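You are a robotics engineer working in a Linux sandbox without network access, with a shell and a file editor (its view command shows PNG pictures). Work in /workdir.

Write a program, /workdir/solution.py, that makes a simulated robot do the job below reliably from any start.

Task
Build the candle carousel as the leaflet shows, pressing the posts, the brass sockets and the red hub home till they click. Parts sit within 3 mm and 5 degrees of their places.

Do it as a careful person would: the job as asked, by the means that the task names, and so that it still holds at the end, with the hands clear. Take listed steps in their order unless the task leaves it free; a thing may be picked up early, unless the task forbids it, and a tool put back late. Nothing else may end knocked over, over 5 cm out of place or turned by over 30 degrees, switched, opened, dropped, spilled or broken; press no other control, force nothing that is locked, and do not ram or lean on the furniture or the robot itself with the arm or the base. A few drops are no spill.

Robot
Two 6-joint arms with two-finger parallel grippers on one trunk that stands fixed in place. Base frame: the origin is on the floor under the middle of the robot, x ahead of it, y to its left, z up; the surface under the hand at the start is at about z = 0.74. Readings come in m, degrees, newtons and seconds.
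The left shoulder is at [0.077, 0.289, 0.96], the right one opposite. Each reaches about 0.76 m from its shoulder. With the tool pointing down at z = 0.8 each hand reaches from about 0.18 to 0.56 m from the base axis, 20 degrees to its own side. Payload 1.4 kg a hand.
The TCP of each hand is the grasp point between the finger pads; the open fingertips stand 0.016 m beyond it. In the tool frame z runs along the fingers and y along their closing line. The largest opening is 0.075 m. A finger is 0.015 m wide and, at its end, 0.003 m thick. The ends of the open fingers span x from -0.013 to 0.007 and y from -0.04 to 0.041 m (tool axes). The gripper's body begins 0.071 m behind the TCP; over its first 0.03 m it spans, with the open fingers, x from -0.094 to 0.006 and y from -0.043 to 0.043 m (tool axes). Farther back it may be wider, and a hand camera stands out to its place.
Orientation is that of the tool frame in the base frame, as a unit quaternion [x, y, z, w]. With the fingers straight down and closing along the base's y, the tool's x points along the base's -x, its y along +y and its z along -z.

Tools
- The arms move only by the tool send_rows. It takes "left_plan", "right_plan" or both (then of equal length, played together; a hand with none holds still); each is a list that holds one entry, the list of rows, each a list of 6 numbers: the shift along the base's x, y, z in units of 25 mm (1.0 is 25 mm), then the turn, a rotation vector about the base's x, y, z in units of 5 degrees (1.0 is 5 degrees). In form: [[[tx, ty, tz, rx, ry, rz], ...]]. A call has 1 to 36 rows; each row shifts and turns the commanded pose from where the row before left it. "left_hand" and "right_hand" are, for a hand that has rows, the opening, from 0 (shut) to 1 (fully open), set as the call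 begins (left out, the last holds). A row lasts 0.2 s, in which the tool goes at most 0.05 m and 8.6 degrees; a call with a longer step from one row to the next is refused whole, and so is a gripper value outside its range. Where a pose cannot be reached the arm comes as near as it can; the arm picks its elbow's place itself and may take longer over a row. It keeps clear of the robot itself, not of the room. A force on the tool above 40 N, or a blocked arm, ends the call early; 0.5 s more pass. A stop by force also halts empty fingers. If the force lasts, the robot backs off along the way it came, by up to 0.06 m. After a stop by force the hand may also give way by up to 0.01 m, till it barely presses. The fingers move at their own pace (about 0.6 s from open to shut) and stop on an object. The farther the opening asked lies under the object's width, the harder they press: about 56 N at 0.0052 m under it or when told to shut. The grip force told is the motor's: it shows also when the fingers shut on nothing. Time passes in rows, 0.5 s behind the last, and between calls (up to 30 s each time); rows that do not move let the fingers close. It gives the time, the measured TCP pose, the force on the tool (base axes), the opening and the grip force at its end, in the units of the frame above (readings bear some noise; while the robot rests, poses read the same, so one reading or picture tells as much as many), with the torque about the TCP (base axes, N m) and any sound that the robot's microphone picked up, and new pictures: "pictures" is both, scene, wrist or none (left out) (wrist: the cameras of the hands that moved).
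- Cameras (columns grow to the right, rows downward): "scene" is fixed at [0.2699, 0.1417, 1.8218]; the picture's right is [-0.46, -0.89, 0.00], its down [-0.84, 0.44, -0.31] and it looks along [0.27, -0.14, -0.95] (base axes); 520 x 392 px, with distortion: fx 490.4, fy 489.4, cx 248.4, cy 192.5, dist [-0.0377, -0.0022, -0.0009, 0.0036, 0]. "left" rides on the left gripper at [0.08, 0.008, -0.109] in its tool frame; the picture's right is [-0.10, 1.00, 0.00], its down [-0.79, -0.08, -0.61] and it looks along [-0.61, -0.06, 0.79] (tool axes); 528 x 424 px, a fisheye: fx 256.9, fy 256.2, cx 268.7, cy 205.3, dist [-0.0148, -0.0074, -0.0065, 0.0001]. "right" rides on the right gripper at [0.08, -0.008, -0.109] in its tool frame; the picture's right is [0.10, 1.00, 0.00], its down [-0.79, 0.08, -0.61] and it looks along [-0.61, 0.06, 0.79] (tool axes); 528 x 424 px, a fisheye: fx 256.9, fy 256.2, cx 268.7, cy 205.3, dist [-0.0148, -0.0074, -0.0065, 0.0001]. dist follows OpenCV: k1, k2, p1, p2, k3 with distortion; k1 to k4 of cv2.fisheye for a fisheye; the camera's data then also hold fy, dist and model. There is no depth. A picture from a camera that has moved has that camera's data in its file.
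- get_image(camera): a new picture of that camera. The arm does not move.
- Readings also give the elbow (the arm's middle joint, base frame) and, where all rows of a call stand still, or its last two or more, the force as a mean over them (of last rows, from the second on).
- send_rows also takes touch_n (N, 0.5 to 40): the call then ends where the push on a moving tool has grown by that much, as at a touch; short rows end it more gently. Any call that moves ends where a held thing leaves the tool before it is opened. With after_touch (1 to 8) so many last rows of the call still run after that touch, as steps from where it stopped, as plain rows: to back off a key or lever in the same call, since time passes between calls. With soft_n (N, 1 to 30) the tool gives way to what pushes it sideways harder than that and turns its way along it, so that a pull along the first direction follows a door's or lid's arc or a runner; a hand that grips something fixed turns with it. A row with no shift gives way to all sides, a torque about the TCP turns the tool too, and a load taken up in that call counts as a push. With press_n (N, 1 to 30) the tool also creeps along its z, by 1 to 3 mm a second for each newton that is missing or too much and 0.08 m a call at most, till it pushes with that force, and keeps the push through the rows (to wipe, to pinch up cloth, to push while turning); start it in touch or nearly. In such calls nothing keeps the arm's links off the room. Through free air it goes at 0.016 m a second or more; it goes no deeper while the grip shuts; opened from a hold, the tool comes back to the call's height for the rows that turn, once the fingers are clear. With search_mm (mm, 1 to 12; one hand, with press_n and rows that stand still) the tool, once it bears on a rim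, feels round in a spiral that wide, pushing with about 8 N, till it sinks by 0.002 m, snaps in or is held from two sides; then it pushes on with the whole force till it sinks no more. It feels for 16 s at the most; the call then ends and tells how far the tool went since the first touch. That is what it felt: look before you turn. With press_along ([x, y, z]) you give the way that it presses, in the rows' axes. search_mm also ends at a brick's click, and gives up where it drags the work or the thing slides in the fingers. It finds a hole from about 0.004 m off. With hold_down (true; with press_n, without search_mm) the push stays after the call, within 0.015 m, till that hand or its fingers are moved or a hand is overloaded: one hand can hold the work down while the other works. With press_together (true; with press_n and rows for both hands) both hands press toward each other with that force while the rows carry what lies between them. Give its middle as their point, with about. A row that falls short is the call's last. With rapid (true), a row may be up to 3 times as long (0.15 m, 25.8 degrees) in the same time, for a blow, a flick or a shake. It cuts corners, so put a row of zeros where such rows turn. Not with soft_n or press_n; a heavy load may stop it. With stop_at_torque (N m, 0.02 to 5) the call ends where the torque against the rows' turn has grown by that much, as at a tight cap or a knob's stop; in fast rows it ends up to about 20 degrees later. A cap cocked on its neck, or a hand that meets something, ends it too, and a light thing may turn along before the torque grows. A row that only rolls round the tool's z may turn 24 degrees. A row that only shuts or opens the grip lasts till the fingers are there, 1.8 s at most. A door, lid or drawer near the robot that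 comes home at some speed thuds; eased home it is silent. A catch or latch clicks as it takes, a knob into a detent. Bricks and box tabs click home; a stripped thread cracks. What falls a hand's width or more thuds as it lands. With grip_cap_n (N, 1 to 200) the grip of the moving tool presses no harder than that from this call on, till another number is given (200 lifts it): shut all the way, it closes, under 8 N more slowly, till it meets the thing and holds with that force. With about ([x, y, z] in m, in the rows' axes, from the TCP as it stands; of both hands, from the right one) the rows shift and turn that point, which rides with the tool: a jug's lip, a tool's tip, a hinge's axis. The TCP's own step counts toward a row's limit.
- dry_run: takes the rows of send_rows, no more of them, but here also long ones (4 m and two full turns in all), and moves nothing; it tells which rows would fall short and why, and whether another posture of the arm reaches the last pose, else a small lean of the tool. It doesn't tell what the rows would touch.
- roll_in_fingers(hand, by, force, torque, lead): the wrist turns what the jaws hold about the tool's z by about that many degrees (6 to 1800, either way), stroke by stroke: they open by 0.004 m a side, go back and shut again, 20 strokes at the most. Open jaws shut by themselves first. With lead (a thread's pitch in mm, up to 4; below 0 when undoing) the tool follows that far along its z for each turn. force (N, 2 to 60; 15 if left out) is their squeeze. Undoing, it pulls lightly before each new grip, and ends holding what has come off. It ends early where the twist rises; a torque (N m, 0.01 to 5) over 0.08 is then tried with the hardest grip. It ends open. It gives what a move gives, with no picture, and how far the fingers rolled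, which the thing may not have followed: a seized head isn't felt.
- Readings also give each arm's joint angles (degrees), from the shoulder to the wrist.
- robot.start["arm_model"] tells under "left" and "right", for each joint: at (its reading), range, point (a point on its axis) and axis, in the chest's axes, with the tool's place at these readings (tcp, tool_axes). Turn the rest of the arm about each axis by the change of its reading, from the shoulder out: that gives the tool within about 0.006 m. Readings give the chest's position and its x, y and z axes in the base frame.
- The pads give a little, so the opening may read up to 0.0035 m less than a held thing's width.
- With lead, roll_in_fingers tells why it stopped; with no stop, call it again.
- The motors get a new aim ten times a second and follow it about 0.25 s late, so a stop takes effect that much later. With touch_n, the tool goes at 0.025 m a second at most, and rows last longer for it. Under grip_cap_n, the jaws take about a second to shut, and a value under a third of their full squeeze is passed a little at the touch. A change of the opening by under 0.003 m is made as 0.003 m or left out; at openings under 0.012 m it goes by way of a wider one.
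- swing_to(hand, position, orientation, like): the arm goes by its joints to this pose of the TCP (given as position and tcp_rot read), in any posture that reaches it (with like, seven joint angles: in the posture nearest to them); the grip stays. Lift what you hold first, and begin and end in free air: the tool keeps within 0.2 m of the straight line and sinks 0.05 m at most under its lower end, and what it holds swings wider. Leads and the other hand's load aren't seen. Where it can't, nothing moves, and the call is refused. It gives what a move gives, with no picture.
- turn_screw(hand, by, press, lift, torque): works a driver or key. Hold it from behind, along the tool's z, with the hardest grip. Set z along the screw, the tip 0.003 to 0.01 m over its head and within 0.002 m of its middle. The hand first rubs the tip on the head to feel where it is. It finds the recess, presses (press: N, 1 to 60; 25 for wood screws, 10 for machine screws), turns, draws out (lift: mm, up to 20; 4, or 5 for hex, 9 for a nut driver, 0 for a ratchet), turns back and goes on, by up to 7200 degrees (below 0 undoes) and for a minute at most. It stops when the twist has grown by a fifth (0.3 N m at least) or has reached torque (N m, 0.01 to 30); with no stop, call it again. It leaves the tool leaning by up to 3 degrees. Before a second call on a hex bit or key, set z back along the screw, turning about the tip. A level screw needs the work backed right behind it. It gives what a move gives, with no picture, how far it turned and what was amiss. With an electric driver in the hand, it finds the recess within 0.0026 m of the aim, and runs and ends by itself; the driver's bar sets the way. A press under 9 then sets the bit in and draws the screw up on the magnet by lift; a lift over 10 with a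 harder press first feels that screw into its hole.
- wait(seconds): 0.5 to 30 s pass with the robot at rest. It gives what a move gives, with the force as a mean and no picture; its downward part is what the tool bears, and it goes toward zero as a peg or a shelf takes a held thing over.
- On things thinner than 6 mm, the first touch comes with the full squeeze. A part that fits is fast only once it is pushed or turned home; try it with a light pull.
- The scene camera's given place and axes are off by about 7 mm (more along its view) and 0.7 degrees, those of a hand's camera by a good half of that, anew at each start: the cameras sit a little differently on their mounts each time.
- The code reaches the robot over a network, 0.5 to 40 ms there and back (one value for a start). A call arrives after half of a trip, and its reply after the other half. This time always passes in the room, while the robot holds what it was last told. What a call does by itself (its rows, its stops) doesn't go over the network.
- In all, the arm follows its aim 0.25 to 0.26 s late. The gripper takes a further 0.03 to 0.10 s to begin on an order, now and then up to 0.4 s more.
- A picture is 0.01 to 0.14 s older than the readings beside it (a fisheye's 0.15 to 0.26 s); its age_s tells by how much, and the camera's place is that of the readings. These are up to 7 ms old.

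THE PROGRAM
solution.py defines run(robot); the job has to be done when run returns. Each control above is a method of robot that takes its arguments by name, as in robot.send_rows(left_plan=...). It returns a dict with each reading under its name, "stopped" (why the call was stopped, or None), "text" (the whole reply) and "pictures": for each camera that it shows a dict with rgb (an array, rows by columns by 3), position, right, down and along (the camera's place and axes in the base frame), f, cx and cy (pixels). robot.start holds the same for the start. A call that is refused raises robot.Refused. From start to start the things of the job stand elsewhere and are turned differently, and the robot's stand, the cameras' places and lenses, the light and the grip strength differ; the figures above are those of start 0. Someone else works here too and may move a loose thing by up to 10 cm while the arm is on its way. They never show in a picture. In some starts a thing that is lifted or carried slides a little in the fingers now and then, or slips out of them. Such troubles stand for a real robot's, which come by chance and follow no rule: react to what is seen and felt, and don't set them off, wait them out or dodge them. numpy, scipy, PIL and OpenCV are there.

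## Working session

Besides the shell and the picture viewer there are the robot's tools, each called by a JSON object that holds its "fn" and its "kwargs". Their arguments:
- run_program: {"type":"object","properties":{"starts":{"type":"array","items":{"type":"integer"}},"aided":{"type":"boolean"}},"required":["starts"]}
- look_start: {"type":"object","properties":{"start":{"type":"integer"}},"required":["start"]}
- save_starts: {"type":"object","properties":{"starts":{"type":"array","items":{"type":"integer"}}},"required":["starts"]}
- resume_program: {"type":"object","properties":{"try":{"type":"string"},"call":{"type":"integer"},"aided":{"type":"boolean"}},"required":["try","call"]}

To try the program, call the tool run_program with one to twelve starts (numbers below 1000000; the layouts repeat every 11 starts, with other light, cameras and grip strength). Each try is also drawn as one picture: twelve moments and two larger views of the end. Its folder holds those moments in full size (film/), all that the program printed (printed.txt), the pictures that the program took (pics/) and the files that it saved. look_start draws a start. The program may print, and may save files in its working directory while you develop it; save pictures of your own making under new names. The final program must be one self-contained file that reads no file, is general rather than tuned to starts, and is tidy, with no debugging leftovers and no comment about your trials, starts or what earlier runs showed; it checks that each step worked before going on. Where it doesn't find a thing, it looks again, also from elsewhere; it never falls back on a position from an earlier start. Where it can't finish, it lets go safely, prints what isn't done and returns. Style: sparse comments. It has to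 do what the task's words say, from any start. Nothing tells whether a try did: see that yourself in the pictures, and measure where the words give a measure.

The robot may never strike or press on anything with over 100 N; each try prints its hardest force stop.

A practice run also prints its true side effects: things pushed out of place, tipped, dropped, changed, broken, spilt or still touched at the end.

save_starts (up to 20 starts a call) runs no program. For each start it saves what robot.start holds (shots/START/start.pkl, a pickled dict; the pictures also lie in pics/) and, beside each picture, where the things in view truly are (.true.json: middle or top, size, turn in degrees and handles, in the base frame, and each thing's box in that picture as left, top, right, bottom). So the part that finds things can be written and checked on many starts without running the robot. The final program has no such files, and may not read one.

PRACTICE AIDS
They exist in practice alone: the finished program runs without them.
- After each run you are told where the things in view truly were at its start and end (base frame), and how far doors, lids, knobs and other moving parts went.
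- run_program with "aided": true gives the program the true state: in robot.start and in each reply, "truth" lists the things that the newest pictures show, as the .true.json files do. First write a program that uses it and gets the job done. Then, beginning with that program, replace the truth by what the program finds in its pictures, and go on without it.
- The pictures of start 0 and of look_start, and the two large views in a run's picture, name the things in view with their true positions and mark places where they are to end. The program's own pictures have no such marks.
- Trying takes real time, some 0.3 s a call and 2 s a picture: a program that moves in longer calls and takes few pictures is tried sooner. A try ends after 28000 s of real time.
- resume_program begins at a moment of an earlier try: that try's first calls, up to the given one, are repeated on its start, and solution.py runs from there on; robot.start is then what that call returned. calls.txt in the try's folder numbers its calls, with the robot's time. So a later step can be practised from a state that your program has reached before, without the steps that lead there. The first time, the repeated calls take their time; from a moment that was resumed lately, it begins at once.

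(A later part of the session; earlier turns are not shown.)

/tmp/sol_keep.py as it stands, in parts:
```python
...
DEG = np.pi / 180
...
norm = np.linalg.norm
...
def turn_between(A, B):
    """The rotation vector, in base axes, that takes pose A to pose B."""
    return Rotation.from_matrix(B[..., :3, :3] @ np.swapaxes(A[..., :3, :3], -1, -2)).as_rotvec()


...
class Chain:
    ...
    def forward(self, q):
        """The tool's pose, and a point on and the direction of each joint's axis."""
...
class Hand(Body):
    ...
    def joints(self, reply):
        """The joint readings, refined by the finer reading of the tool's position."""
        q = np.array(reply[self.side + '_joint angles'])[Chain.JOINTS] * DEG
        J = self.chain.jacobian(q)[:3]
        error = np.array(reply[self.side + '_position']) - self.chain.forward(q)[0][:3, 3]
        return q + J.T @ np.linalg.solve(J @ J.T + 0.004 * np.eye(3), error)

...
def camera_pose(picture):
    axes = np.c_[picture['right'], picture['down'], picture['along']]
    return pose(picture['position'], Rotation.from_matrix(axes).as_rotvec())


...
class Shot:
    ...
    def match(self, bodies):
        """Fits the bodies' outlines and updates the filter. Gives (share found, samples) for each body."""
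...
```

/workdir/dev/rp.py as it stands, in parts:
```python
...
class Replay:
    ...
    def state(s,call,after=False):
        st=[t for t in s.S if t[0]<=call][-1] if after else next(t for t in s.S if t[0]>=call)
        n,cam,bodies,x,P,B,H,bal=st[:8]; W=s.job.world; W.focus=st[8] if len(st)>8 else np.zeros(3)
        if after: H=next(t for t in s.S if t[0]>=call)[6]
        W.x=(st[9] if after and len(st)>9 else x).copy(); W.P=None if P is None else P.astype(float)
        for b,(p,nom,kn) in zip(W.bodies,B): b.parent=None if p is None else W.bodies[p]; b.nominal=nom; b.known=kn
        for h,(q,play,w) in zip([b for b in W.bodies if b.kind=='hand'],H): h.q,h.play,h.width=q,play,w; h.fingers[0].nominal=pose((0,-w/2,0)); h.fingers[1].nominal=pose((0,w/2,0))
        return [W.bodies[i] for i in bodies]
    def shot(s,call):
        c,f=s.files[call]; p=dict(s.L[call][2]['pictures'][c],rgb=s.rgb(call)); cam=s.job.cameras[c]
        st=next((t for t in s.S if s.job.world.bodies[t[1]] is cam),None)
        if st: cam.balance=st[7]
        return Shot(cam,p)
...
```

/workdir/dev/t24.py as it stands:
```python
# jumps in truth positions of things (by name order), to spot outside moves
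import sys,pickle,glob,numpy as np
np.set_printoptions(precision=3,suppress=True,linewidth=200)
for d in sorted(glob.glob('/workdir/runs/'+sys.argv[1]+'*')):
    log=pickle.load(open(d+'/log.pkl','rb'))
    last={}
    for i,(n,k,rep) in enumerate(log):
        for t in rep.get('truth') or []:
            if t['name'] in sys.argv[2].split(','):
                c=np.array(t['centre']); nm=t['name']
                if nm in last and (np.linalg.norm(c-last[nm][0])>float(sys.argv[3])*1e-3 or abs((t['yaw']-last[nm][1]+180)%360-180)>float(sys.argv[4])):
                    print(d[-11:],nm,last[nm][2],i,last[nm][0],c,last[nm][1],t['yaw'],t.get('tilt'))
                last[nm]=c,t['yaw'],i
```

```bash
cd /workdir/dev; python3 t24.py 023 "carousel base,turntable" 12 25 | cut -c1-160 | head -90; cat v1.py; cat rp.py
```

```text
023_start31 carousel base 28 29 [ 0.529 -0.039  0.765] [ 0.448 -0.027  0.765] -96.0 -104.0 0
023_start31 turntable 134 135 [0.544 0.189 0.825] [0.539 0.19  0.851] -84.0 -84.0 1
023_start31 turntable 138 139 [0.54  0.19  0.853] [0.429 0.155 0.897] -84.0 -91.0 2
023_start31 turntable 139 140 [0.429 0.155 0.897] [0.342 0.042 0.939] -91.0 -111.0 1
023_start31 turntable 140 141 [0.342 0.042 0.939] [ 0.443 -0.024  0.882] -111.0 -112.0 1
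023_start31 turntable 152 153 [ 0.447 -0.027  0.872] [ 0.447 -0.027  0.853] -111.0 -111.0 0
023_start31 turntable 201 202 [ 0.448 -0.027  0.853] [ 0.447 -0.028  0.853] -113.0 -46.0 0
023_start31 turntable 251 252 [ 0.447 -0.027  0.853] [ 0.447 -0.027  0.853] -43.0 74.0 0
023_start31 carousel base 439 440 [ 0.447 -0.028  0.765] [ 0.427 -0.041  0.765] -103.0 -106.0 0
023_start31 turntable 439 440 [ 0.447 -0.028  0.853] [ 0.428 -0.04   0.853] 76.0 73.0 0
023_start32 carousel base 25 26 [ 0.496 -0.037  0.765] [ 0.425 -0.058  0.765] -92.0 -93.0 0
023_start32 turntable 130 131 [0.556 0.167 0.825] [0.551 0.168 0.852] -80.0 -80.0 1
023_start32 turntable 134 135 [0.551 0.168 0.854] [ 0.457 -0.029  1.045] -80.0 -107.0 1
023_start32 turntable 135 136 [ 0.457 -0.029  1.045] [ 0.446 -0.07   0.946] -107.0 -141.0 39
023_start32 turntable 140 141 [ 0.445 -0.072  0.938] [ 0.416 -0.042  0.888] -144.0 -138.0 60
023_start32 turntable 156 157 [ 0.417 -0.044  0.89 ] [ 0.415 -0.043  0.878] -138.0 -137.0 59
023_start32 turntable 157 158 [ 0.415 -0.043  0.878] [ 0.416 -0.042  0.86 ] -137.0 -137.0 58
023_start32 turntable 159 160 [ 0.416 -0.042  0.859] [ 0.381 -0.016  0.863] -137.0 -145.0 32
023_start32 turntable 160 161 [ 0.381 -0.016  0.863] [ 0.369 -0.003  0.862] -145.0 -145.0 21
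023_start32 turntable 166 167 [ 0.368 -0.002  0.862] [0.348 0.02  0.849] -145.0 -145.0 0
023_start32 turntable 250 251 [0.348 0.02  0.849] [0.313 0.049 0.838] -145.0 -143.0 22
023_start33 carousel base 28 29 [ 0.484 -0.053  0.765] [ 0.42  -0.072  0.765] -90.0 -97.0 0
023_start33 turntable 141 142 [0.603 0.16  0.825] [0.599 0.161 0.851] -97.0 -97.0 1
023_start33 turntable 145 146 [0.6   0.161 0.853] [ 0.435 -0.024  1.1  ] -97.0 -121.0 1
023_start33 turntable 146 147 [ 0.435 -0.024  1.1  ] [ 0.417 -0.069  0.889] -121.0 -128.0 3
023_start33 turntable 155 156 [ 0.42  -0.073  0.872] [ 0.42  -0.072  0.853] -128.0 -128.0 0
023_start33 turntable 233 234 [ 0.42  -0.072  0.853] [ 0.42  -0.072  0.853] -122.0 -43.0 0
023_start33 turntable 285 286 [ 0.42  -0.072  0.853] [ 0.42  -0.072  0.853] -44.0 -156.0 0
023_start33 carousel base 487 488 [ 0.42  -0.072  0.765] [ 0.405 -0.076  0.765] -97.0 -103.0 0
023_start33 turntable 487 488 [ 0.42  -0.072  0.853] [ 0.405 -0.075  0.853] -154.0 -159.0 0
023_start33 carousel base 491 492 [ 0.404 -0.076  0.765] [ 0.382 -0.088  0.77 ] -103.0 -104.0 3
023_start33 turntable 491 492 [ 0.404 -0.076  0.853] [ 0.385 -0.084  0.858] -159.0 -160.0 3
023_start33 carousel base 493 494 [ 0.381 -0.088  0.77 ] [ 0.371 -0.097  0.782] -105.0 -105.0 10
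023_start34 carousel base 28 29 [ 0.501 -0.034  0.765] [ 0.44  -0.034  0.765] -93.0 -96.0 0
023_start34 turntable 136 137 [0.562 0.17  0.825] [0.558 0.171 0.852] -93.0 -93.0 1
023_start34 turntable 140 141 [0.559 0.17  0.854] [0.513 0.107 0.997] -93.0 -102.0 2
023_start34 turntable 141 142 [0.513 0.107 0.997] [ 0.408 -0.021  1.029] -102.0 -121.0 1
023_start34 turntable 142 143 [ 0.408 -0.021  1.029] [ 0.433 -0.035  0.884] -121.0 -122.0 1
023_start34 turntable 151 152 [ 0.439 -0.035  0.872] [ 0.44  -0.034  0.853] -121.0 -121.0 0
023_start34 turntable 200 201 [ 0.44  -0.034  0.853] [ 0.44  -0.034  0.853] -123.0 -40.0 0
023_start34 turntable 250 251 [ 0.44  -0.034  0.853] [ 0.44  -0.034  0.853] -39.0 79.0 0
023_start35 carousel base 26 27 [ 0.538 -0.04   0.765] [ 0.434 -0.044  0.765] -89.0 -102.0 0
023_start35 turntable 121 122 [0.623 0.177 0.825] [0.62  0.178 0.85 ] -100.0 -100.0 1
023_start35 turntable 125 126 [0.621 0.178 0.852] [0.575 0.194 0.99 ] -100.0 -100.0 1
023_start35 turntable 126 127 [0.575 0.194 0.99 ] [ 0.384 -0.018  1.044] -100.0 -131.0 1
023_start35 turntable 127 128 [ 0.384 -0.018  1.044] [ 0.429 -0.042  0.883] -131.0 -131.0 1
023_start35 turntable 134 135 [ 0.434 -0.045  0.872] [ 0.434 -0.044  0.853] -131.0 -131.0 0
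023_start35 turntable 183 184 [ 0.434 -0.044  0.853] [ 0.434 -0.045  0.853] -131.0 -48.0 0
023_start36 carousel base 25 26 [ 0.492 -0.046  0.765] [ 0.435 -0.028  0.765] -89.0 -92.0 0
023_start36 turntable 116 117 [0.554 0.154 0.825] [0.548 0.156 0.851] -82.0 -82.0 2
023_start36 turntable 119 120 [0.548 0.156 0.852] [0.48  0.16  0.991] -82.0 -84.0 2
023_start36 turntable 120 121 [0.48  0.16  0.991] [0.351 0.003 1.043] -84.0 -108.0 1
023_start36 turntable 121 122 [0.351 0.003 1.043] [ 0.431 -0.027  0.884] -108.0 -108.0 1
023_start36 turntable 140 141 [ 0.434 -0.029  0.873] [ 0.434 -0.028  0.853] -108.0 -108.0 0
023_start36 turntable 193 194 [ 0.435 -0.028  0.853] [ 0.434 -0.028  0.853] -107.0 -34.0 0
023_start36 turntable 243 244 [ 0.435 -0.028  0.853] [ 0.435 -0.028  0.853] -34.0 87.0 0
023_start37 carousel base 28 29 [ 0.471 -0.027  0.765] [ 0.444 -0.017  0.765] -90.0 -93.0 0
023_start37 turntable 127 128 [0.576 0.165 0.826] [0.571 0.167 0.851] -87.0 -87.0 1
023_start37 turntable 130 131 [0.572 0.167 0.851] [0.48  0.18  1.026] -88.0 -88.0 2
023_start37 turntable 131 132 [0.48  0.18  1.026] [ 0.398 -0.001  1.042] -88.0 -114.0 1
023_start37 turntable 132 133 [ 0.398 -0.001  1.042] [ 0.438 -0.018  0.885] -114.0 -114.0 1
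023_start37 turntable 145 146 [ 0.443 -0.018  0.872] [ 0.443 -0.018  0.853] -113.0 -113.0 0
023_start37 turntable 198 199 [ 0.444 -0.017  0.853] [ 0.443 -0.017  0.853] -113.0 -35.0 0
023_start37 turntable 241 242 [ 0.444 -0.017  0.853] [ 0.444 -0.017  0.853] -30.0 85.0 0
023_start37 turntable 668 669 [ 0.444 -0.017  0.853] [ 0.444 -0.016  0.853] 91.0 132.0 1
023_start37 turntable 726 727 [ 0.444 -0.017  0.853] [ 0.444 -0.016  0.853] 133.0 -167.0 1
023_start37 turntable 776 777 [ 0.444 -0.017  0.853] [ 0.444 -0.016  0.853] -167.0 -106.0 1
023_start37 turntable 824 825 [ 0.444 -0.017  0.853] [ 0.444 -0.016  0.853] -105.0 -47.0 1
023_start37 turntable 889 890 [ 0.444 -0.017  0.853] [ 0.444 -0.016  0.853] -47.0 13.0 1
023_start38 carousel base 28 29 [ 0.499 -0.035  0.765] [ 0.445 -0.029  0.765] -95.0 -97.0 0
023_start38 turntable 130 131 [0.577 0.194 0.825] [0.573 0.195 0.85 ] -90.0 -90.0 1
023_start38 turntable 134 135 [0.574 0.195 0.853] [0.459 0.017 1.137] -90.0 -113.0 1
023_start38 turntable 135 136 [0.459 0.017 1.137] [ 0.442 -0.025  0.883] -113.0 -119.0 1
023_start38 turntable 144 145 [ 0.445 -0.029  0.873] [ 0.444 -0.029  0.853] -119.0 -120.0 1
023_start38 turntable 195 196 [ 0.446 -0.03   0.853] [ 0.445 -0.03   0.853] -118.0 -44.0 0
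023_start38 turntable 251 252 [ 0.446 -0.03   0.853] [ 0.445 -0.03   0.853] -41.0 79.0 0
023_start38 carousel base 445 446 [ 0.445 -0.029  0.765] [ 0.423 -0.046  0.765] -97.0 -101.0 0
023_start38 turntable 445 446 [ 0.445 -0.029  0.853] [ 0.423 -0.046  0.853] 79.0 76.0 0
023_start38 carousel base 447 448 [ 0.423 -0.046  0.765] [ 0.396 -0.065  0.772] -101.0 -100.0 4
023_start38 turntable 447 448 [ 0.423 -0.046  0.853] [ 0.401 -0.061  0.859] 76.0 76.0 4
023_start38 carousel base 448 449 [ 0.396 -0.065  0.772] [ 0.338 -0.109  0.782] -100.0 -99.0 10
023_start38 turntable 448 449 [ 0.401 -0.061  0.859] [ 0.351 -0.1    0.869] 76.0 78.0 10
023_start38 turntable 449 450 [ 0.351 -0.1    0.869] [ 0.348 -0.111  0.862] 78.0 82.0 6
023_start38 carousel base 451 452 [ 0.339 -0.113  0.782] [ 0.369 -0.068  0.807] -97.0 -97.0 25
023_start38 turntable 451 452 [ 0.352 -0.105  0.868] [ 0.396 -0.042  0.887] 79.0 80.0 25
023_start38 carousel base 452 453 [ 0.369 -0.068  0.807] [ 0.4   -0.077  0.766] -97.0 -82.0 0
023_start38 turntable 452 453 [ 0.396 -0.042  0.887] [ 0.4   -0.077  0.854] 80.0 132.0 0
023_start39 carousel base 27 28 [ 0.464 -0.04   0.765] [ 0.443 -0.027  0.765] -84.0 -87.0 0
023_start39 turntable 128 129 [0.586 0.195 0.825] [0.582 0.196 0.852] -92.0 -92.0 1
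023_start39 turntable 132 133 [0.582 0.195 0.853] [ 0.434 -0.012  1.06 ] -92.0 -122.0 1
from rp import *
r=Replay(sys.argv[1]); calls=[int(c) for c in sys.argv[2].split(',')]; sc=float(sys.argv[3]) if len(sys.argv)>3 else 1.5
sheet([r.fitted(c,sc) for c in calls],cols=int(sys.argv[4]) if len(sys.argv)>4 else 2,flip=True,labels=calls)
from lib import *
class Replay:
    def __init__(s,run):
        run=sorted(glob.glob(f'/workdir/runs/{run}*'))[0].split('/')[-1]
        s.run=run; s.L=load(run); s.S=pickle.load(open(f'/workdir/runs/{run}/state.pkl','rb')); s.snap=pickle.load(open(f'/workdir/runs/{run}/snap.pkl','rb'))
        fs=[f for f in sorted(glob.glob(f'/workdir/runs/{run}/pics/*.png'),key=lambda f:int(f.split('/')[-1].split('_')[0])) if not f.split('/')[-1].startswith('000')]
        s.files={}
        fs=fs[::-1]
        for i,(n,k,r) in list(enumerate(s.L))[:0:-1]:
            for c in r.get('pictures',{}):
                f=next((f for f in fs if f.endswith(c+'.png')),None)
                if f: fs.remove(f); s.files[i]=(c,f)
        class R: start=s.L[0][2]
        s.job=Job(R)
    def rgb(s,call): return np.array(Image.open(s.files[call][1]).convert('RGB'))
    def state(s,call,after=False):
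        st=[t for t in s.S if t[0]<=call][-1] if after else next(t for t in s.S if t[0]>=call)
        n,cam,bodies,x,P,B,H,bal=st[:8]; W=s.job.world; W.focus=st[8] if len(st)>8 else np.zeros(3)
        if after: H=next(t for t in s.S if t[0]>=call)[6]
        W.x=(st[9] if after and len(st)>9 else x).copy(); W.P=None if P is None else P.astype(float)
        for b,(p,nom,kn) in zip(W.bodies,B): b.parent=None if p is None else W.bodies[p]; b.nominal=nom; b.known=kn
        for h,(q,play,w) in zip([b for b in W.bodies if b.kind=='hand'],H): h.q,h.play,h.width=q,play,w; h.fingers[0].nominal=pose((0,-w/2,0)); h.fingers[1].nominal=pose((0,w/2,0))
        return [W.bodies[i] for i in bodies]
    def shot(s,call):
        c,f=s.files[call]; p=dict(s.L[call][2]['pictures'][c],rgb=s.rgb(call)); cam=s.job.cameras[c]
        st=next((t for t in s.S if s.job.world.bodies[t[1]] is cam),None)
        if st: cam.balance=st[7]
        return Shot(cam,p)
    def fitted(s,call,scale=1,last=True):
        im=cv2.resize(s.rgb(call),None,fx=scale,fy=scale,interpolation=cv2.INTER_CUBIC)
        for n,cam,label,uv,wt,plain in s.snap:
            if n==call:
                for u,a,pl in zip(uv,wt,plain):
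                    cv2.circle(im,tuple(int(v) for v in np.round((u+0.5)*scale-0.5)),1 if scale>2 else 0,(0,255,255) if a>0.5 else (0,0,255) if pl else (255,0,255),-1)
        return im
```

```bash
cd /workdir/dev; sed -n '/^201 STEP/,/^226 /p' ../runs/023_start32/notes.txt | cut -c1-200; tail -8 ../runs/023_start32/notes.txt | cut -c1-200
```

```text
201 STEP 4 tree cpu 56 wall 465
201 present [-108.9 131.1]
201 spin 131 90 12.8 2.53
201 route 2 0 1
204 route 2 0 1
206   fit right base:0.50/78 turn:0.21/195 post:0.68/81 post:0.80/73 tree:0.71/101 s3.3
206   fit right base:0.48/76 post:0.68/81 post:0.81/73 tree:0.71/103 s3.1
206   fit right base:0.49/77 turn:0.20/200 post:0.85/82 post:0.79/72 tree:0.70/103 s3.4
206   fit right base:0.47/78 post:0.85/81 post:0.79/72 tree:0.70/101 s2.9
212   fit right base:0.70/88 turn:0.16/168 post:0.64/57 post:0.79/100 tree:0.10/64 s4.3
212   fit right base:0.69/85 post:0.65/57 post:0.79/100 s1.0
212   fit right base:0.70/88 turn:0.16/169 post:0.65/57 post:0.78/100 tree:0.18/71 s3.9
212   fit right base:0.69/85 post:0.65/57 post:0.80/100 s0.8
212 spun [-0.00 -0.00 0.00 -0.00 0.00 -0.00]
212 present [173.6 53.6]
212 spin 53.6 11.1 12.9 2.63
212 plan tree 8 5.82 3.42
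214 route 3 0 30
217   fit right tray:0.70/49 cand:0.85/39 cand:0.85/32 cand:0.80/34 tree:0.86/40 tree:0.69/43 sock:0.84/42 sock:0.68/37 sock:0.67/7 s2.1
219   fit right tray:0.71/43 cand:0.88/37 cand:0.91/34 cand:0.89/33 tree:0.73/43 tree:0.66/48 sock:0.79/50 sock:0.72/29 s1.8
221   fit right tray:0.65/41 cand:0.89/33 cand:0.91/27 cand:0.87/32 tree:0.43/29 tree:0.47/41 sock:0.81/44 sock:0.73/30 s2.1
222 grip miss [-0.32 -0.73 -0.25 -0.13 0.02 0.02]
224 width 0.0223 51
226   fit right tree:0.68/34 s1.2
247 placed tree [-0.5 1.0 -3.8 0.9 0.2 -0.0] 0.833 [414.7 -17.1 768.3]
247 STEP 5 tree cpu 69 wall 557
247 present [166.5]
247 spin 166 126 13 2.27
247 route 2 0 1
250 route 2 0 1
252   fit right base:0.25/86 turn:0.09/161 post:0.83/93 post:0.63/57 tree:0.06/47 tree:0.27/113 s4.3
252   fit right base:0.24/87 turn:0.08/162 post:0.84/93 post:0.63/57 tree:0.09/47 tree:0.27/115 s4.1
```

```bash
cd /workdir/dev; awk '$1>=128 && $1<=172' ../runs/023_start32/notes.txt | cut -c1-170 | head -60; cat t14.py; python3 t14.py 023_start32 134 137 left | cut -c1-200 | head -60
```

```text
128 grip miss [-0.34 0.32 -0.91 0.08 0.36 0.06]
130 width 0.0059 51.3
132   fit left turn:0.84/295 s1.0
132 in hand [0.34 -0.75 0.49 -0.46 -0.20 0.05] 0.836
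132 aim [20.8]
132 watch 2.59 46 2312
132 route 3 0 18
134 route 3 0.5 184
137   fit left base:0.02/11 post:0.72/88 post:0.00/1 s2.7
137   fit left post:0.72/89 post:0.00/1 s2.7
137   fit left base:0.00/11 post:0.75/90 post:0.00/7 s1.8
137   fit left post:0.73/91 post:0.00/4 s1.7
137   fit left turn:0.16/289 s4.1
137   fit left turn:0.23/259 s3.5
139   fit left base:0.03/13 post:0.77/79 post:0.00/6 s3.7
139   fit left post:0.77/80 post:0.00/5 s3.7
139   fit left base:0.01/12 post:0.75/80 post:0.12/11 s1.1
139   fit left post:0.76/81 s1.1
139   fit left turn:0.20/293 s4.3
139   fit left turn:0.23/257 s2.7
140   fit right base:0.83/125 post:0.76/71 post:0.28/71 s9.7
140   fit right base:0.79/127 post:0.77/69 s8.2
140   fit right base:0.90/128 post:0.80/71 post:0.32/70 s2.8
140   fit right base:0.90/126 post:0.80/71 s2.5
140 shifted base 0.479 0.723
140   fit right turn:0.11/159 s1.2
140   fit right turn:0.18/174 s1.5
140 hover [-37.3 41.8 -55.5 6.6 9.1 4.2] 44.6
143   fit left base:0.72/72 post:0.87/93 post:0.80/91 s5.1
143   fit left turn:0.13/305 s2.9
143   fit left turn:0.16/309 s3.2
143 hover [-2.2 -1.6 0.4 -0.7 -0.4 0.6] 2.75
146   fit left base:0.78/72 post:0.86/87 post:0.81/89 s2.0
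146   fit left turn:0.14/307 s2.8
146   fit left turn:0.16/288 s2.8
147   fit right base:0.89/100 post:0.81/85 post:0.72/49 s2.2
147   fit right turn:0.07/176 s1.1
147   fit right turn:0.11/189 s1.1
147 hover [-0.0 -1.5 -2.4 -0.2 -0.5 -0.0] 2.11
151   fit left base:0.75/69 post:0.86/90 post:0.81/87 s2.8
151   fit left turn:0.13/306 s2.8
151   fit left turn:0.15/303 s2.5
151 hover [-1.1 -0.0 -3.0 0.2 -0.4 0.1] 0.794
156 aligned [0.17 -0.09 0.70 -0.04 -0.64 0.18] -2.24
157 dip [2.6 -2.2 10.1 -0.8 -1.5 0.2]
158 down [1.5 -0.8 4.8 -0.2 -0.5 0.0]
158 seated [1.5 -0.8 4.8 -0.2 -0.5 0.0] [0.88 -0.08 0.65 -0.26 -0.21 0.16]
162   fit left base:0.87/80 turn:0.11/317 post:0.87/78 post:0.84/89 s4.3
162   fit left base:0.87/80 post:0.87/78 post:0.84/89 s3.5
162   fit left base:0.87/80 turn:0.10/323 post:0.87/77 post:0.84/89 s4.4
162   fit left base:0.87/80 post:0.87/78 post:0.84/89 s3.4
163   fit right base:0.73/110 turn:0.03/199 post:0.80/89 post:0.75/53 s1.4
163   fit right base:0.73/110 post:0.80/88 post:0.75/53 s1.1
163   fit right base:0.73/110 turn:0.03/199 post:0.80/89 post:0.76/53 s1.0
163   fit right base:0.73/110 post:0.80/88 post:0.75/53 s0.6
163 placed turntable [-0.00 0.00 0.00 0.00 0.00 0.00] 0.0316 [439.7 -48.0 766.6]
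163 STEP 3 tree cpu 44 wall 382
163 present [-108.3 131.7 11.7]
163 plan tree 6 5.21 5.1
165 route 3 0 11
from rp import *
r=Replay(sys.argv[1]); a,b=int(sys.argv[2]),int(sys.argv[3]); side=sys.argv[4]
np.set_printoptions(precision=1,suppress=True,linewidth=200)
for i in range(a,b+1):
    n,k,rep=r.L[i]
    if side+'_plan' in k:
        rows=np.array(k[side+'_plan'][0]); print(i,len(rows),'rows',rows.sum(0)*[25,25,25,5,5,5],'pos',np.array(rep[side+'_position'])*1000,'q',np.array(rep[side+'_joint angles'])[[0,1,3,4,5,6]],'F',rep[side+'_contact_force'],'t',rep['clock'], rep.get('stopped') or '')
    elif n=='get_image': print(i,k,rep.get('clock'), [(c,p.get('age_s')) for c,p in rep['pictures'].items()])
135 14 rows [-105.1 -197.7  160.2    0.9    3.1  -28.4] pos [ 455.1  -25.2 1058.9] q [38.6 33.5 48.  60.7 86.4 -4.2] F [-7.0, 5.9, -5.9] t 215.3 
136 7 rows [ -27.2  -25.5 -136.    -2.2   -3.8   -0.2] pos [453.3 -75.8 952.2] q [43.7 27.2 89.3 13.1 89.1 -3.4] F [6.6, -5.3, 4.9] t 217.3 
137 {'camera': 'left'} None [('left', 0.183)]
```

```bash
cd /workdir/dev; python3 v1.py 023_start32 131,137,141,142 1.2
```

```text
Traceback (most recent call last):
  File "/workdir/dev/v1.py", line 3, in <module>
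    sheet([r.fitted(c,sc) for c in calls],cols=int(sys.argv[4]) if len(sys.argv)>4 else 2,flip=True,labels=calls)
           ~~~~~~~~^^^^^^
  File "/workdir/dev/rp.py", line 30, in fitted
    im=cv2.resize(s.rgb(call),None,fx=scale,fy=scale,interpolation=cv2.INTER_CUBIC)
                  ~~~~~^^^^^^
  File "/workdir/dev/rp.py", line 15, in rgb
    def rgb(s,call): return np.array(Image.open(s.files[call][1]).convert('RGB'))
                                                ~~~~~~~^^^^^^
KeyError: 131
```

```bash
cd /workdir/dev; python3 t24.py 023_start41 "carousel base,turntable" 3 10 | tail -8 | cut -c1-160; python3 t24.py 023_start40 "carousel base" 3 10 | tail -8 | cut -c1-160; python3 t14.py 023_start41 709 717 left | cut -c1-200; python3 v1.py 023_start41 711,717 1.3
```

```text
023_start41 turntable 124 125 [0.339 0.15  1.072] [0.353 0.023 0.952] -110.0 -119.0 1
023_start41 turntable 125 126 [0.353 0.023 0.952] [ 0.444 -0.015  0.878] -119.0 -119.0 0
023_start41 turntable 127 128 [ 0.444 -0.015  0.878] [ 0.449 -0.018  0.878] -119.0 -119.0 0
023_start41 turntable 136 137 [ 0.448 -0.019  0.878] [ 0.447 -0.018  0.872] -119.0 -119.0 1
023_start41 turntable 137 138 [ 0.447 -0.018  0.872] [ 0.448 -0.018  0.853] -119.0 -119.0 0
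023_start41 turntable 183 184 [ 0.448 -0.019  0.853] [ 0.447 -0.019  0.853] -119.0 -44.0 0
023_start41 turntable 235 236 [ 0.447 -0.018  0.853] [ 0.447 -0.019  0.853] -40.0 72.0 0
023_start41 turntable 645 646 [ 0.447 -0.018  0.853] [ 0.448 -0.017  0.853] 74.0 101.0 1
023_start40 carousel base 28 29 [ 0.492 -0.041  0.765] [ 0.439 -0.023  0.765] -95.0 -100.0 0
023_start40 carousel base 421 422 [ 0.439 -0.024  0.765] [ 0.433 -0.026  0.765] -100.0 -102.0 0
709 1 rows [0. 0. 0. 0. 0. 0.] pos [462.3 -63.  978.9] q [ 41.   42.1  51.   53.4  82.9 -14.1] F [3.4, -3.2, 1.9] t 1078.9 
710 11 rows [-2.4  1.6 18.3  1.6  1.8  0. ] pos [ 462.   -61.9 1012.8] q [ 40.9  44.8  38.3  63.   82.8 -14.1] F [-8.7, 7.5, -4.2] t 1081.7 
711 {'camera': 'left'} None [('left', 0.182)]
712 {'camera': 'right'} None [('right', 0.251)]
714 1 rows [ 1.6 -0.7 16.2 -1.8 -1.9 -0. ] pos [ 463.   -62.1 1015.5] q [ 40.9  45.4  36.7  63.8  82.9 -14.1] F [3.0, -2.2, 1.7] t 1089.2 
715 1 rows [0. 0. 0. 0. 0. 0.] pos [ 463.   -62.  1015.5] q [ 40.9  45.4  36.8  63.8  82.9 -14.1] F [2.2, -1.4, 1.9] t 1090.0 
716 4 rows [ -0.1   4.4   8.7 -11.1  -9.5   3.3] pos [ 461.1  -56.8 1013. ] q [ 40.6  27.1  73.4  33.   83.4 -11.6] F [4.0, -4.9, 2.4] t 1091.4 
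717 {'camera': 'left'} None [('left', 0.161)]
```

View /workdir/view/a.png

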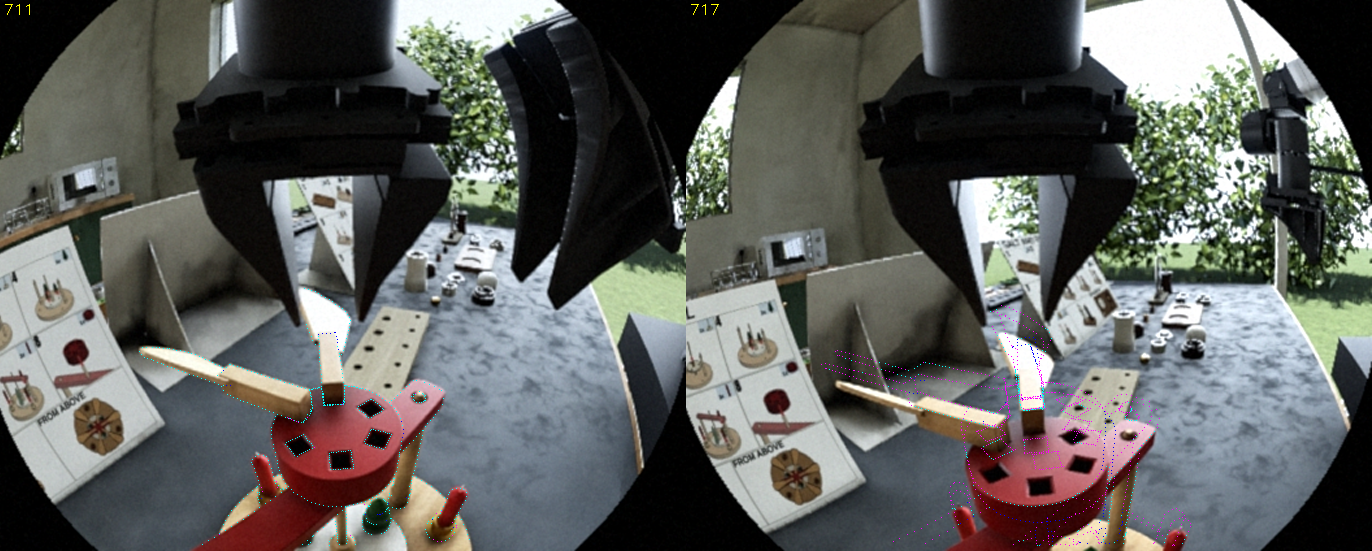

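```bash
cd /workdir/dev; cat > t25.py <<'E'
from rp import *
np.set_printoptions(precision=2,suppress=True,linewidth=200)
allv=[]
for run in ['023_start41','023_start37','023_start33']:
    r=Replay(run); J=r.job
    last={}
    for i,(n,k,rep) in enumerate(r.L):
        if 'left_position' in rep: last=rep; li=i
        if n=='get_image':
            c=k['camera']
            if c=='scene': continue
            a=J.arms[c]; T=a.chain.forward(a.joints(last))[0]@a.camera.nominal
            C=camera_pose(rep['pictures'][c]); d=norm(C[:3,3]-T[:3,3])*1000; t=norm(turn_between(T,C))/DEG
            allv.append((d,t))
            if d>0.9 or t>0.35: print(run,i,c,'%.2f mm %.2f deg'%(d,t),i-li, list(rep.keys()) if i<0 else '')
print(np.percentile(allv,[50,90,99],axis=0))
print([k for k in rep if k!='truth'])
E
python3 t25.py | tail -40
```

```text
023_start33 187 right 1.34 mm 0.10 deg 1 
023_start33 189 right 1.19 mm 0.06 deg 1 
023_start33 194 right 1.06 mm 0.06 deg 1 
023_start33 201 right 0.95 mm 0.08 deg 1 
023_start33 206 right 1.03 mm 0.05 deg 1 
023_start33 211 right 1.04 mm 0.06 deg 1 
023_start33 231 right 1.47 mm 0.10 deg 1 
023_start33 259 right 1.04 mm 0.13 deg 1 
023_start33 282 right 1.04 mm 0.15 deg 1 
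023_start33 289 right 1.47 mm 0.06 deg 1 
023_start33 295 right 1.09 mm 0.08 deg 1 
023_start33 300 right 0.95 mm 0.03 deg 1 
023_start33 312 right 1.29 mm 0.16 deg 1 
023_start33 317 right 0.99 mm 0.04 deg 1 
023_start33 325 right 0.92 mm 0.05 deg 1 
023_start33 331 right 1.42 mm 0.04 deg 1 
023_start33 333 right 1.48 mm 0.05 deg 1 
023_start33 336 right 1.27 mm 0.08 deg 1 
023_start33 341 right 1.21 mm 0.07 deg 1 
023_start33 345 right 1.47 mm 0.09 deg 1 
023_start33 347 right 1.22 mm 0.04 deg 1 
023_start33 352 right 1.25 mm 0.06 deg 1 
023_start33 355 right 1.48 mm 0.10 deg 1 
023_start33 362 right 1.46 mm 0.09 deg 1 
023_start33 387 right 1.08 mm 0.03 deg 1 
023_start33 389 right 1.33 mm 0.02 deg 1 
023_start33 397 right 1.11 mm 0.05 deg 1 
023_start33 408 right 1.23 mm 0.03 deg 1 
023_start33 414 right 1.29 mm 0.07 deg 1 
023_start33 418 right 1.39 mm 0.07 deg 1 
023_start33 422 right 1.10 mm 0.06 deg 1 
023_start33 454 right 1.05 mm 0.02 deg 1 
023_start33 457 right 0.94 mm 0.05 deg 1 
023_start33 463 right 1.03 mm 0.05 deg 1 
023_start33 468 right 1.27 mm 0.11 deg 1 
023_start33 490 right 1.18 mm 0.05 deg 1 
[[0.7  0.11]
 [1.68 0.17]
 [2.57 0.21]]
['stopped', 'clock', 'left_position', 'left_tcp_rot', 'left_contact_force', 'left_moment', 'left_width', 'left_grasp_force', 'left_joint angles', 'left_elbow', 'right_position', 'right_tcp_rot', 'right_contact_force', 'right_moment', 'right_width', 'right_grasp_force', 'right_joint angles', 'right_elbow', "right joints allow a turn about the tool's z of", 'chest position', 'chest axes', 'stops so far', 'pictures', 'wall']
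```

```bash
cd /workdir/dev; sed -i 's/if d>0.9 or t>0.35/if d>2.5 or t>0.3 or i==717/' t25.py; python3 t25.py | tail -22 | cut -c1-200; python3 - <<'E'
from rp import *
r=Replay('023_start41')
print(r.L[716][1]); print({k:v for k,v in r.L[716][2].items() if k not in('truth','pictures')}); print(r.L[717][2].keys(), r.L[717][2]['pictures'])
E
```

```text
023_start41 717 left 0.24 mm 0.15 deg 1 
023_start37 303 right 2.55 mm 0.06 deg 1 
023_start37 306 right 2.73 mm 0.07 deg 1 
023_start37 324 right 2.64 mm 0.06 deg 1 
023_start37 348 right 2.61 mm 0.09 deg 1 
023_start37 479 right 2.51 mm 0.09 deg 1 
023_start37 596 right 2.62 mm 0.09 deg 2 
023_start37 604 right 2.53 mm 0.12 deg 2 
023_start37 717 left 0.76 mm 0.14 deg 1 
023_start37 918 right 2.80 mm 0.12 deg 2 
023_start37 939 right 2.74 mm 0.15 deg 2 
[[0.7  0.11]
 [1.68 0.17]
 [2.57 0.21]]
['stopped', 'clock', 'left_position', 'left_tcp_rot', 'left_contact_force', 'left_moment', 'left_width', 'left_grasp_force', 'left_joint angles', 'left_elbow', 'right_position', 'right_tcp_rot', 'righ
{'left_plan': [[[0.23612178484941237, -0.03793917620295684, 0.6615710290400667, -0.9327527566427395, -0.774045649563405, 0.3744584380129228], [-0.051938938900617515, 0.04848595880852624, -0.1338066504503388, -0.742113316833326, -0.6565509851354928, 0.17208406590596012], [-0.19012345899284355, 0.1642829106914978, -0.17948236486052593, -0.5416188849015867, -0.46845379067699355, 0.11720440974382873], [0.0, 0.0, 0.0, 0.0, 0.0, 0.0]]]}
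{'stopped': None, 'clock': 1091.4, 'left_position': [0.4611, -0.0568, 1.013], 'left_tcp_rot': [0.424, 0.814, -0.15, 0.368], 'left_contact_force': [4.0, -4.9, 2.4], 'left_moment': [0.11, 0.02, -0.01], 'left_width': 0.026, 'left_grasp_force': 0.0, 'left_joint angles': [40.6, 27.1, 0.0, 73.4, 33.0, 83.4, -11.6], 'left_elbow': [0.1671, 0.209, 1.1951], 'right_position': [0.2243, -0.4324, 0.9822], 'right_tcp_rot': [0.271, 0.962, 0.0, 0.026], 'right_contact_force': [-1.8, 2.3, -1.8], 'right_moment': [-0.01, -0.09, -0.06], 'right_width': 0.0295, 'right_grasp_force': 0.1, 'right_joint angles': [-38.3, -6.4, 0.0, 109.7, 73.9, 88.9, -6.8], 'right_elbow': [0.0531, -0.294, 1.222], "left joints allow a turn about the tool's z of": [110.0, -130.0], 'chest position': [-0.0002, 0.0, 0.96], 'chest axes': [[1.0, 0.0, 0.0], [0.0, 1.0, 0.0], [0.0, 0.0, 1.0]], 'stops so far': 2, 'wall': 1798267483.1137438}
dict_keys(['stopped', 'taken', 'truth', 'pictures', 'wall']) {'left': {'position': array([0.39, 0.05, 1.03]), 'right': array([0.83, 0.54, 0.14]), 'down': array([-0.06, -0.16,  0.99]), 'along': array([ 0.55, -0.83, -0.1 ]), 'f': 256.9, 'cx': 268.7, 'cy': 205.3, 'fy': 256.2, 'dist': array([-0.01, -0.01, -0.01,  0.  ]), 'model': 'fisheye', 'age_s': 0.161}}
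```

```bash
cd /workdir/dev; cat > t26.py <<'E'
from rp import *
np.set_printoptions(precision=2,suppress=True,linewidth=200)
r=Replay('023_start41'); J=r.job; W=J.world
bodies=r.state(717); sh=r.shot(717); a=J.arms['left']
x0=W.x.copy()
W.P[a.scatter,a.scatter]+=(np.array([0.5,1.5,2,2,1,1])*DEG)**2
print(sh.match(bodies)); print((W.x-x0)[a.scatter]/DEG, (W.x-x0)[J.turntable.k]*U,(W.x-x0)[J.base.k]*U)
for i in (711,712,717): print([(t['name'],t['centre'],t['yaw']) for t in r.L[i][2]['truth'] if t['name'] in('carousel base','turntable')])
E
python3 t26.py
```

```text
[(np.float64(0.8457827001996845), np.float64(10.0)), (np.float64(0.0), np.float64(0.0)), (np.float64(0.8169764886441077), np.float64(240.7619632720947)), (np.float64(0.9005598033189766), np.float64(48.6)), (np.float64(0.0), np.float64(0.0)), (np.float64(0.8454836359628093), np.float64(33.480775892734535)), (np.float64(0.0), np.float64(0.0)), (np.float64(0.909318351960839), np.float64(19.0)), (np.float64(0.0), np.float64(0.0)), (np.float64(0.9248277673320487), np.float64(11.0)), (np.float64(0.0), np.float64(0.0)), (np.float64(0.0), np.float64(0.0)), (np.float64(0.0), np.float64(0.0)), (np.float64(0.16448087127510858), np.float64(2.0)), (np.float64(0.0), np.float64(0.0)), (np.float64(0.0), np.float64(0.0)), (np.float64(0.8669867698524562), np.float64(115.4563106894493)), (np.float64(0.7101570514953797), np.float64(94.82954590916634))]
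[ 0.09  0.47 -3.24  1.18  0.07 -0.22] [ 0.01  0.   -0.01  0.03 -0.01 -0.05] [ 0.09 -0.08  0.   -0.    0.    0.  ]
[('carousel base', [0.447, -0.018, 0.765], -103.0), ('turntable', [0.447, -0.018, 0.853], 101.0)]
[('carousel base', [0.447, -0.018, 0.765], -103.0), ('turntable', [0.447, -0.018, 0.853], 101.0)]
[('carousel base', [0.447, -0.018, 0.765], -103.0), ('turntable', [0.447, -0.018, 0.853], 101.0)]
```

```bash
cd /workdir/runs; grep -l "left the tool" */notes.txt; grep -h "left the tool" */notes.txt | cut -c1-220 | head -4; cat > ../dev/t27.py <<'E'
import sys,glob,re,numpy as np,collections
np.set_printoptions(precision=2,suppress=True,linewidth=200)
D=collections.defaultdict(list); kind=None
for f in sorted(glob.glob('/workdir/runs/'+sys.argv[1]+'*/notes.txt')):
    for l in open(f):
        w=l.split()
        if w[1]=='STEP': kind=w[3]
        vs=[np.array(v.split(),float) for v in re.findall(r'\[([-\d. e]+)\]',l)] if w[1] in('placed','seated','in','grip') else None
        if w[1]=='placed': D['placed',kind].append(np.r_[vs[0],float(l.split(']')[1].split()[0].replace('None','nan'))])
        if w[1]=='seated': D['seated',kind].append(vs[0]); D['slid',kind].append(vs[1])
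        if w[1]=='in' and w[2]=='hand':
            D['inhand',kind].append(np.r_[vs[0],float(w[-1].replace('None','nan'))])
        if w[1]=='grip': D['grip',kind].append(vs[0])
for k in sorted(D,key=str):
    v=np.array(D[k]); print('%-7s%-10s'%(k[0],k[1]),len(v),'med',np.nanmedian(v,0),'max',np.nanmax(np.abs(v[:,:6]-np.median(v[:,:6],0)),0), 'minshare %.2f'%np.nanmin(v[:,6]) if v.shape[1]>6 else '')
E
python3 ../dev/t27.py 023; cd ../dev; python3 t24.py 023 "cross bar,red hub,hub" 12 25 | awk '{k=$1 $2 $3; if(!(k in s)){s[k]=1; print}}' | cut -c1-150
```

```text
018_start7/notes.txt
281 REPLY stopped in row 7 (right hand): the held thing left the tool; the commanded pose is now the measured one {'stopped in row 7 (right hand)': 'the held thing left the tool; the commanded pose is now the measured on
grip   bar        9 med [ 0.17 -0.07 -0.35  0.   -0.08 -0.13] max [1.97 0.71 1.25 0.73 0.31 0.51] 
grip   candle     6 med [-0.44  0.33  0.03 -0.08  0.01 -0.09] max [0.94 0.55 0.89 0.43 0.28 0.36] 
grip   hub        2 med [ 0.35 -0.8  -2.25  0.45 -0.4  -0.35] max [1.35 0.4  0.75 0.65 0.5  0.05] 
grip   post       22 med [ 0.03  0.    0.12 -0.04 -0.04  0.07] max [2.17 0.57 1.27 0.32 0.39 0.4 ] 
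grip   socket     35 med [-0.23  0.01 -0.19 -0.13  0.1   0.  ] max [1.67 0.69 6.41 1.27 1.1  1.6 ] 
grip   tree       33 med [-0.17  0.01 -0.22 -0.11 -0.02  0.03] max [3.37 1.03 1.92 0.49 0.34 0.4 ] 
grip   turntable  11 med [-0.02  0.    0.14  0.13 -0.13  0.05] max [0.87 0.7  1.24 0.51 0.49 0.38] 
grip   vane       9 med [ 0.11 -0.08  0.34 -0.11  0.04  0.09] max [0.64 0.56 1.66 0.42 0.26 0.42] 
grip   None       1 med [ 0.17  0.3  -0.34  0.25  0.17  0.13] max [0. 0. 0. 0. 0. 0.] 
inhand bar        9 med [ 0.07 -0.07  0.04 -0.04  0.05 -0.18  0.87] max [0.35 0.91 0.9  0.49 0.31 0.76] minshare 0.70
inhand candle     6 med [-2.15  0.15  0.    0.1   1.15  0.    0.91] max [0.55 0.55 1.   0.5  1.65 0.  ] minshare 0.86
inhand hub        2 med [ 0.41 -0.16  1.23  0.17  0.11 -0.42  0.83] max [0.61 0.05 0.1  0.24 0.01 0.2 ] minshare 0.82
inhand post       22 med [-0.42 -0.11  0.1  -0.07  0.41  0.    0.87] max [2.42 1.92 1.8  1.04 1.31 0.03] minshare 0.71
inhand socket     27 med [-0.2  -0.03  0.24 -0.12  0.09  0.    0.84] max [1.05 0.67 0.96 1.68 2.81 0.03] minshare 0.73
inhand tree       31 med [ 0.33 -0.01  0.23 -0.09 -0.52  0.    0.7 ] max [0.87 0.41 1.93 2.29 1.08 0.03] minshare 0.50
inhand turntable  11 med [-0.17 -0.4   0.74 -0.25 -0.08  0.05  0.82] max [0.84 0.85 1.16 0.32 0.77 0.55] minshare 0.79
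inhand vane       8 med [ 0.83 -0.05  0.18  0.15 -0.64  0.04  0.87] max [0.62 0.16 1.08 0.46 0.86 0.24] minshare 0.85
placed bar        9 med [-0.05  0.04 -0.37  0.04  0.39 -0.05  0.87] max [0.69 0.53 0.53 0.49 1.09 0.32] minshare 0.85
placed candle     6 med [-0.1  -0.02  1.33 -0.75 -0.68  0.    0.92] max [0.15 0.18 0.27 1.55 2.68 0.  ] minshare 0.91
placed hub        2 med [ 0.05 -0.22 -0.43  0.17 -0.35  0.16  0.78] max [0.01 0.04 0.07 0.04 0.06 0.32] minshare 0.71
placed post       22 med [ 0.18  0.07 -0.29 -0.04  0.39  0.    0.85] max [0.41 0.27 1.06 0.36 0.62 0.  ] minshare 0.77
placed socket     20 med [ 0.11 -0.04  0.97  0.45  0.14  0.    0.61] max [0.69 0.64 2.63 1.84 5.43 0.  ] minshare 0.45
placed tree       31 med [ 0.22  0.12 -0.12  0.01 -0.21  0.    0.78] max [0.72 0.88 3.98 0.89 1.19 0.  ] minshare 0.71
placed turntable  11 med [ 0.14  0.19 -0.77  0.12  0.11  0.    0.71] max [0.25 0.51 0.77 0.45 0.21 0.66] minshare 0.03
placed vane       8 med [-0.58  0.06 -0.1  -0.12  0.92 -0.39  0.75] max [0.65 0.15 1.9  0.46 1.78 0.35] minshare 0.55
seated bar        9 med [-0.79  0.53  0.    0.06  0.07  0.04] max [1.11 0.53 1.21 0.26 0.43 0.13] 
seated candle     6 med [0.38 0.85 0.26 0.2  0.01 0.01] max [1.18 1.25 1.16 0.42 0.41 0.19] 
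seated hub        2 med [-0.52 -0.05 -0.91  0.1   0.   -0.24] max [0.88 1.27 0.02 0.25 0.03 0.16] 
seated post       22 med [-0.69 -0.18  0.02 -0.01 -0.    0.07] max [4.79 1.58 1.42 0.41 0.9  0.46] 
seated socket     20 med [ 0.17  0.9  -1.06  0.07 -0.19  0.08] max [1.43 1.25 1.83 1.06 0.63 0.62] 
seated tree       31 med [-0.12  0.26  0.62  0.11  0.06  0.06] max [1.92 2.06 1.44 0.54 0.54 0.56] 
seated turntable  11 med [-0.19  0.16  1.19  0.04 -0.13  0.  ] max [1.69 0.97 3.61 0.24 0.5  0.44] 
seated vane       8 med [-0.01  1.23 -0.39  0.3  -0.05 -0.09] max [1.59 1.17 0.57 0.5  0.36 0.23] 
slid   bar        9 med [ 0.01 -0.09  0.13 -0.1  -0.03 -0.13] max [0.39 0.95 1.08 0.25 0.88 0.51] 
slid   candle     6 med [-0.84 -0.01 -0.76  0.   -0.03 -0.05] max [1.71 0.21 1.04 0.4  3.17 0.12] 
slid   hub        2 med [ 0.8  -0.24  1.8   0.37  0.13  0.12] max [0.4  0.05 0.3  0.17 0.56 0.08] 
slid   post       22 med [-0.23 -0.2   0.25 -0.27  0.52  0.01] max [1.12 0.58 1.95 0.46 0.98 0.17] 
slid   socket     20 med [-1.15  0.2   0.8  -0.2  -0.05  0.  ] max [1.74 0.5  1.1  1.5  3.75 0.5 ] 
slid   tree       31 med [-0.13  0.01  0.37  0.1  -1.04 -0.01] max [2.27 0.53 2.27 2.5  1.76 0.21] 
slid   turntable  11 med [ 0.09 -0.51  0.3  -0.26  0.    0.11] max [0.91 3.01 4.9  1.86 0.68 1.37] 
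slid   vane       8 med [ 0.18  0.07 -0.04  0.47 -0.27 -0.98] max [0.68 0.15 1.44 0.41 1.19 1.18] 
023_start31 cross bar 300 301 [ 0.427 -0.305  0.746] [ 0.427 -0.305  0.777] -106.0 -106.0 0
023_start33 cross bar 339 340 [ 0.385 -0.33   0.746] [ 0.385 -0.33   0.779] -100.0 -100.0 0
023_start34 cross bar 306 307 [ 0.385 -0.299  0.746] [ 0.384 -0.299  0.777] -81.0 -81.0 0
023_start36 cross bar 309 310 [ 0.398 -0.309  0.746] [ 0.398 -0.309  0.776] -99.0 -99.0 0
023_start37 cross bar 295 296 [ 0.402 -0.26   0.746] [ 0.399 -0.259  0.777] -110.0 -110.0 1
023_start38 cross bar 307 308 [ 0.397 -0.307  0.746] [ 0.397 -0.307  0.777] -71.0 -71.0 0
023_start39 cross bar 314 315 [ 0.396 -0.315  0.746] [ 0.395 -0.316  0.777] -77.0 -77.0 0
023_start40 cross bar 291 292 [ 0.364 -0.303  0.746] [ 0.363 -0.303  0.778] -75.0 -75.0 0
023_start41 cross bar 285 286 [ 0.395 -0.323  0.746] [ 0.396 -0.323  0.778] -90.0 -90.0 0
```

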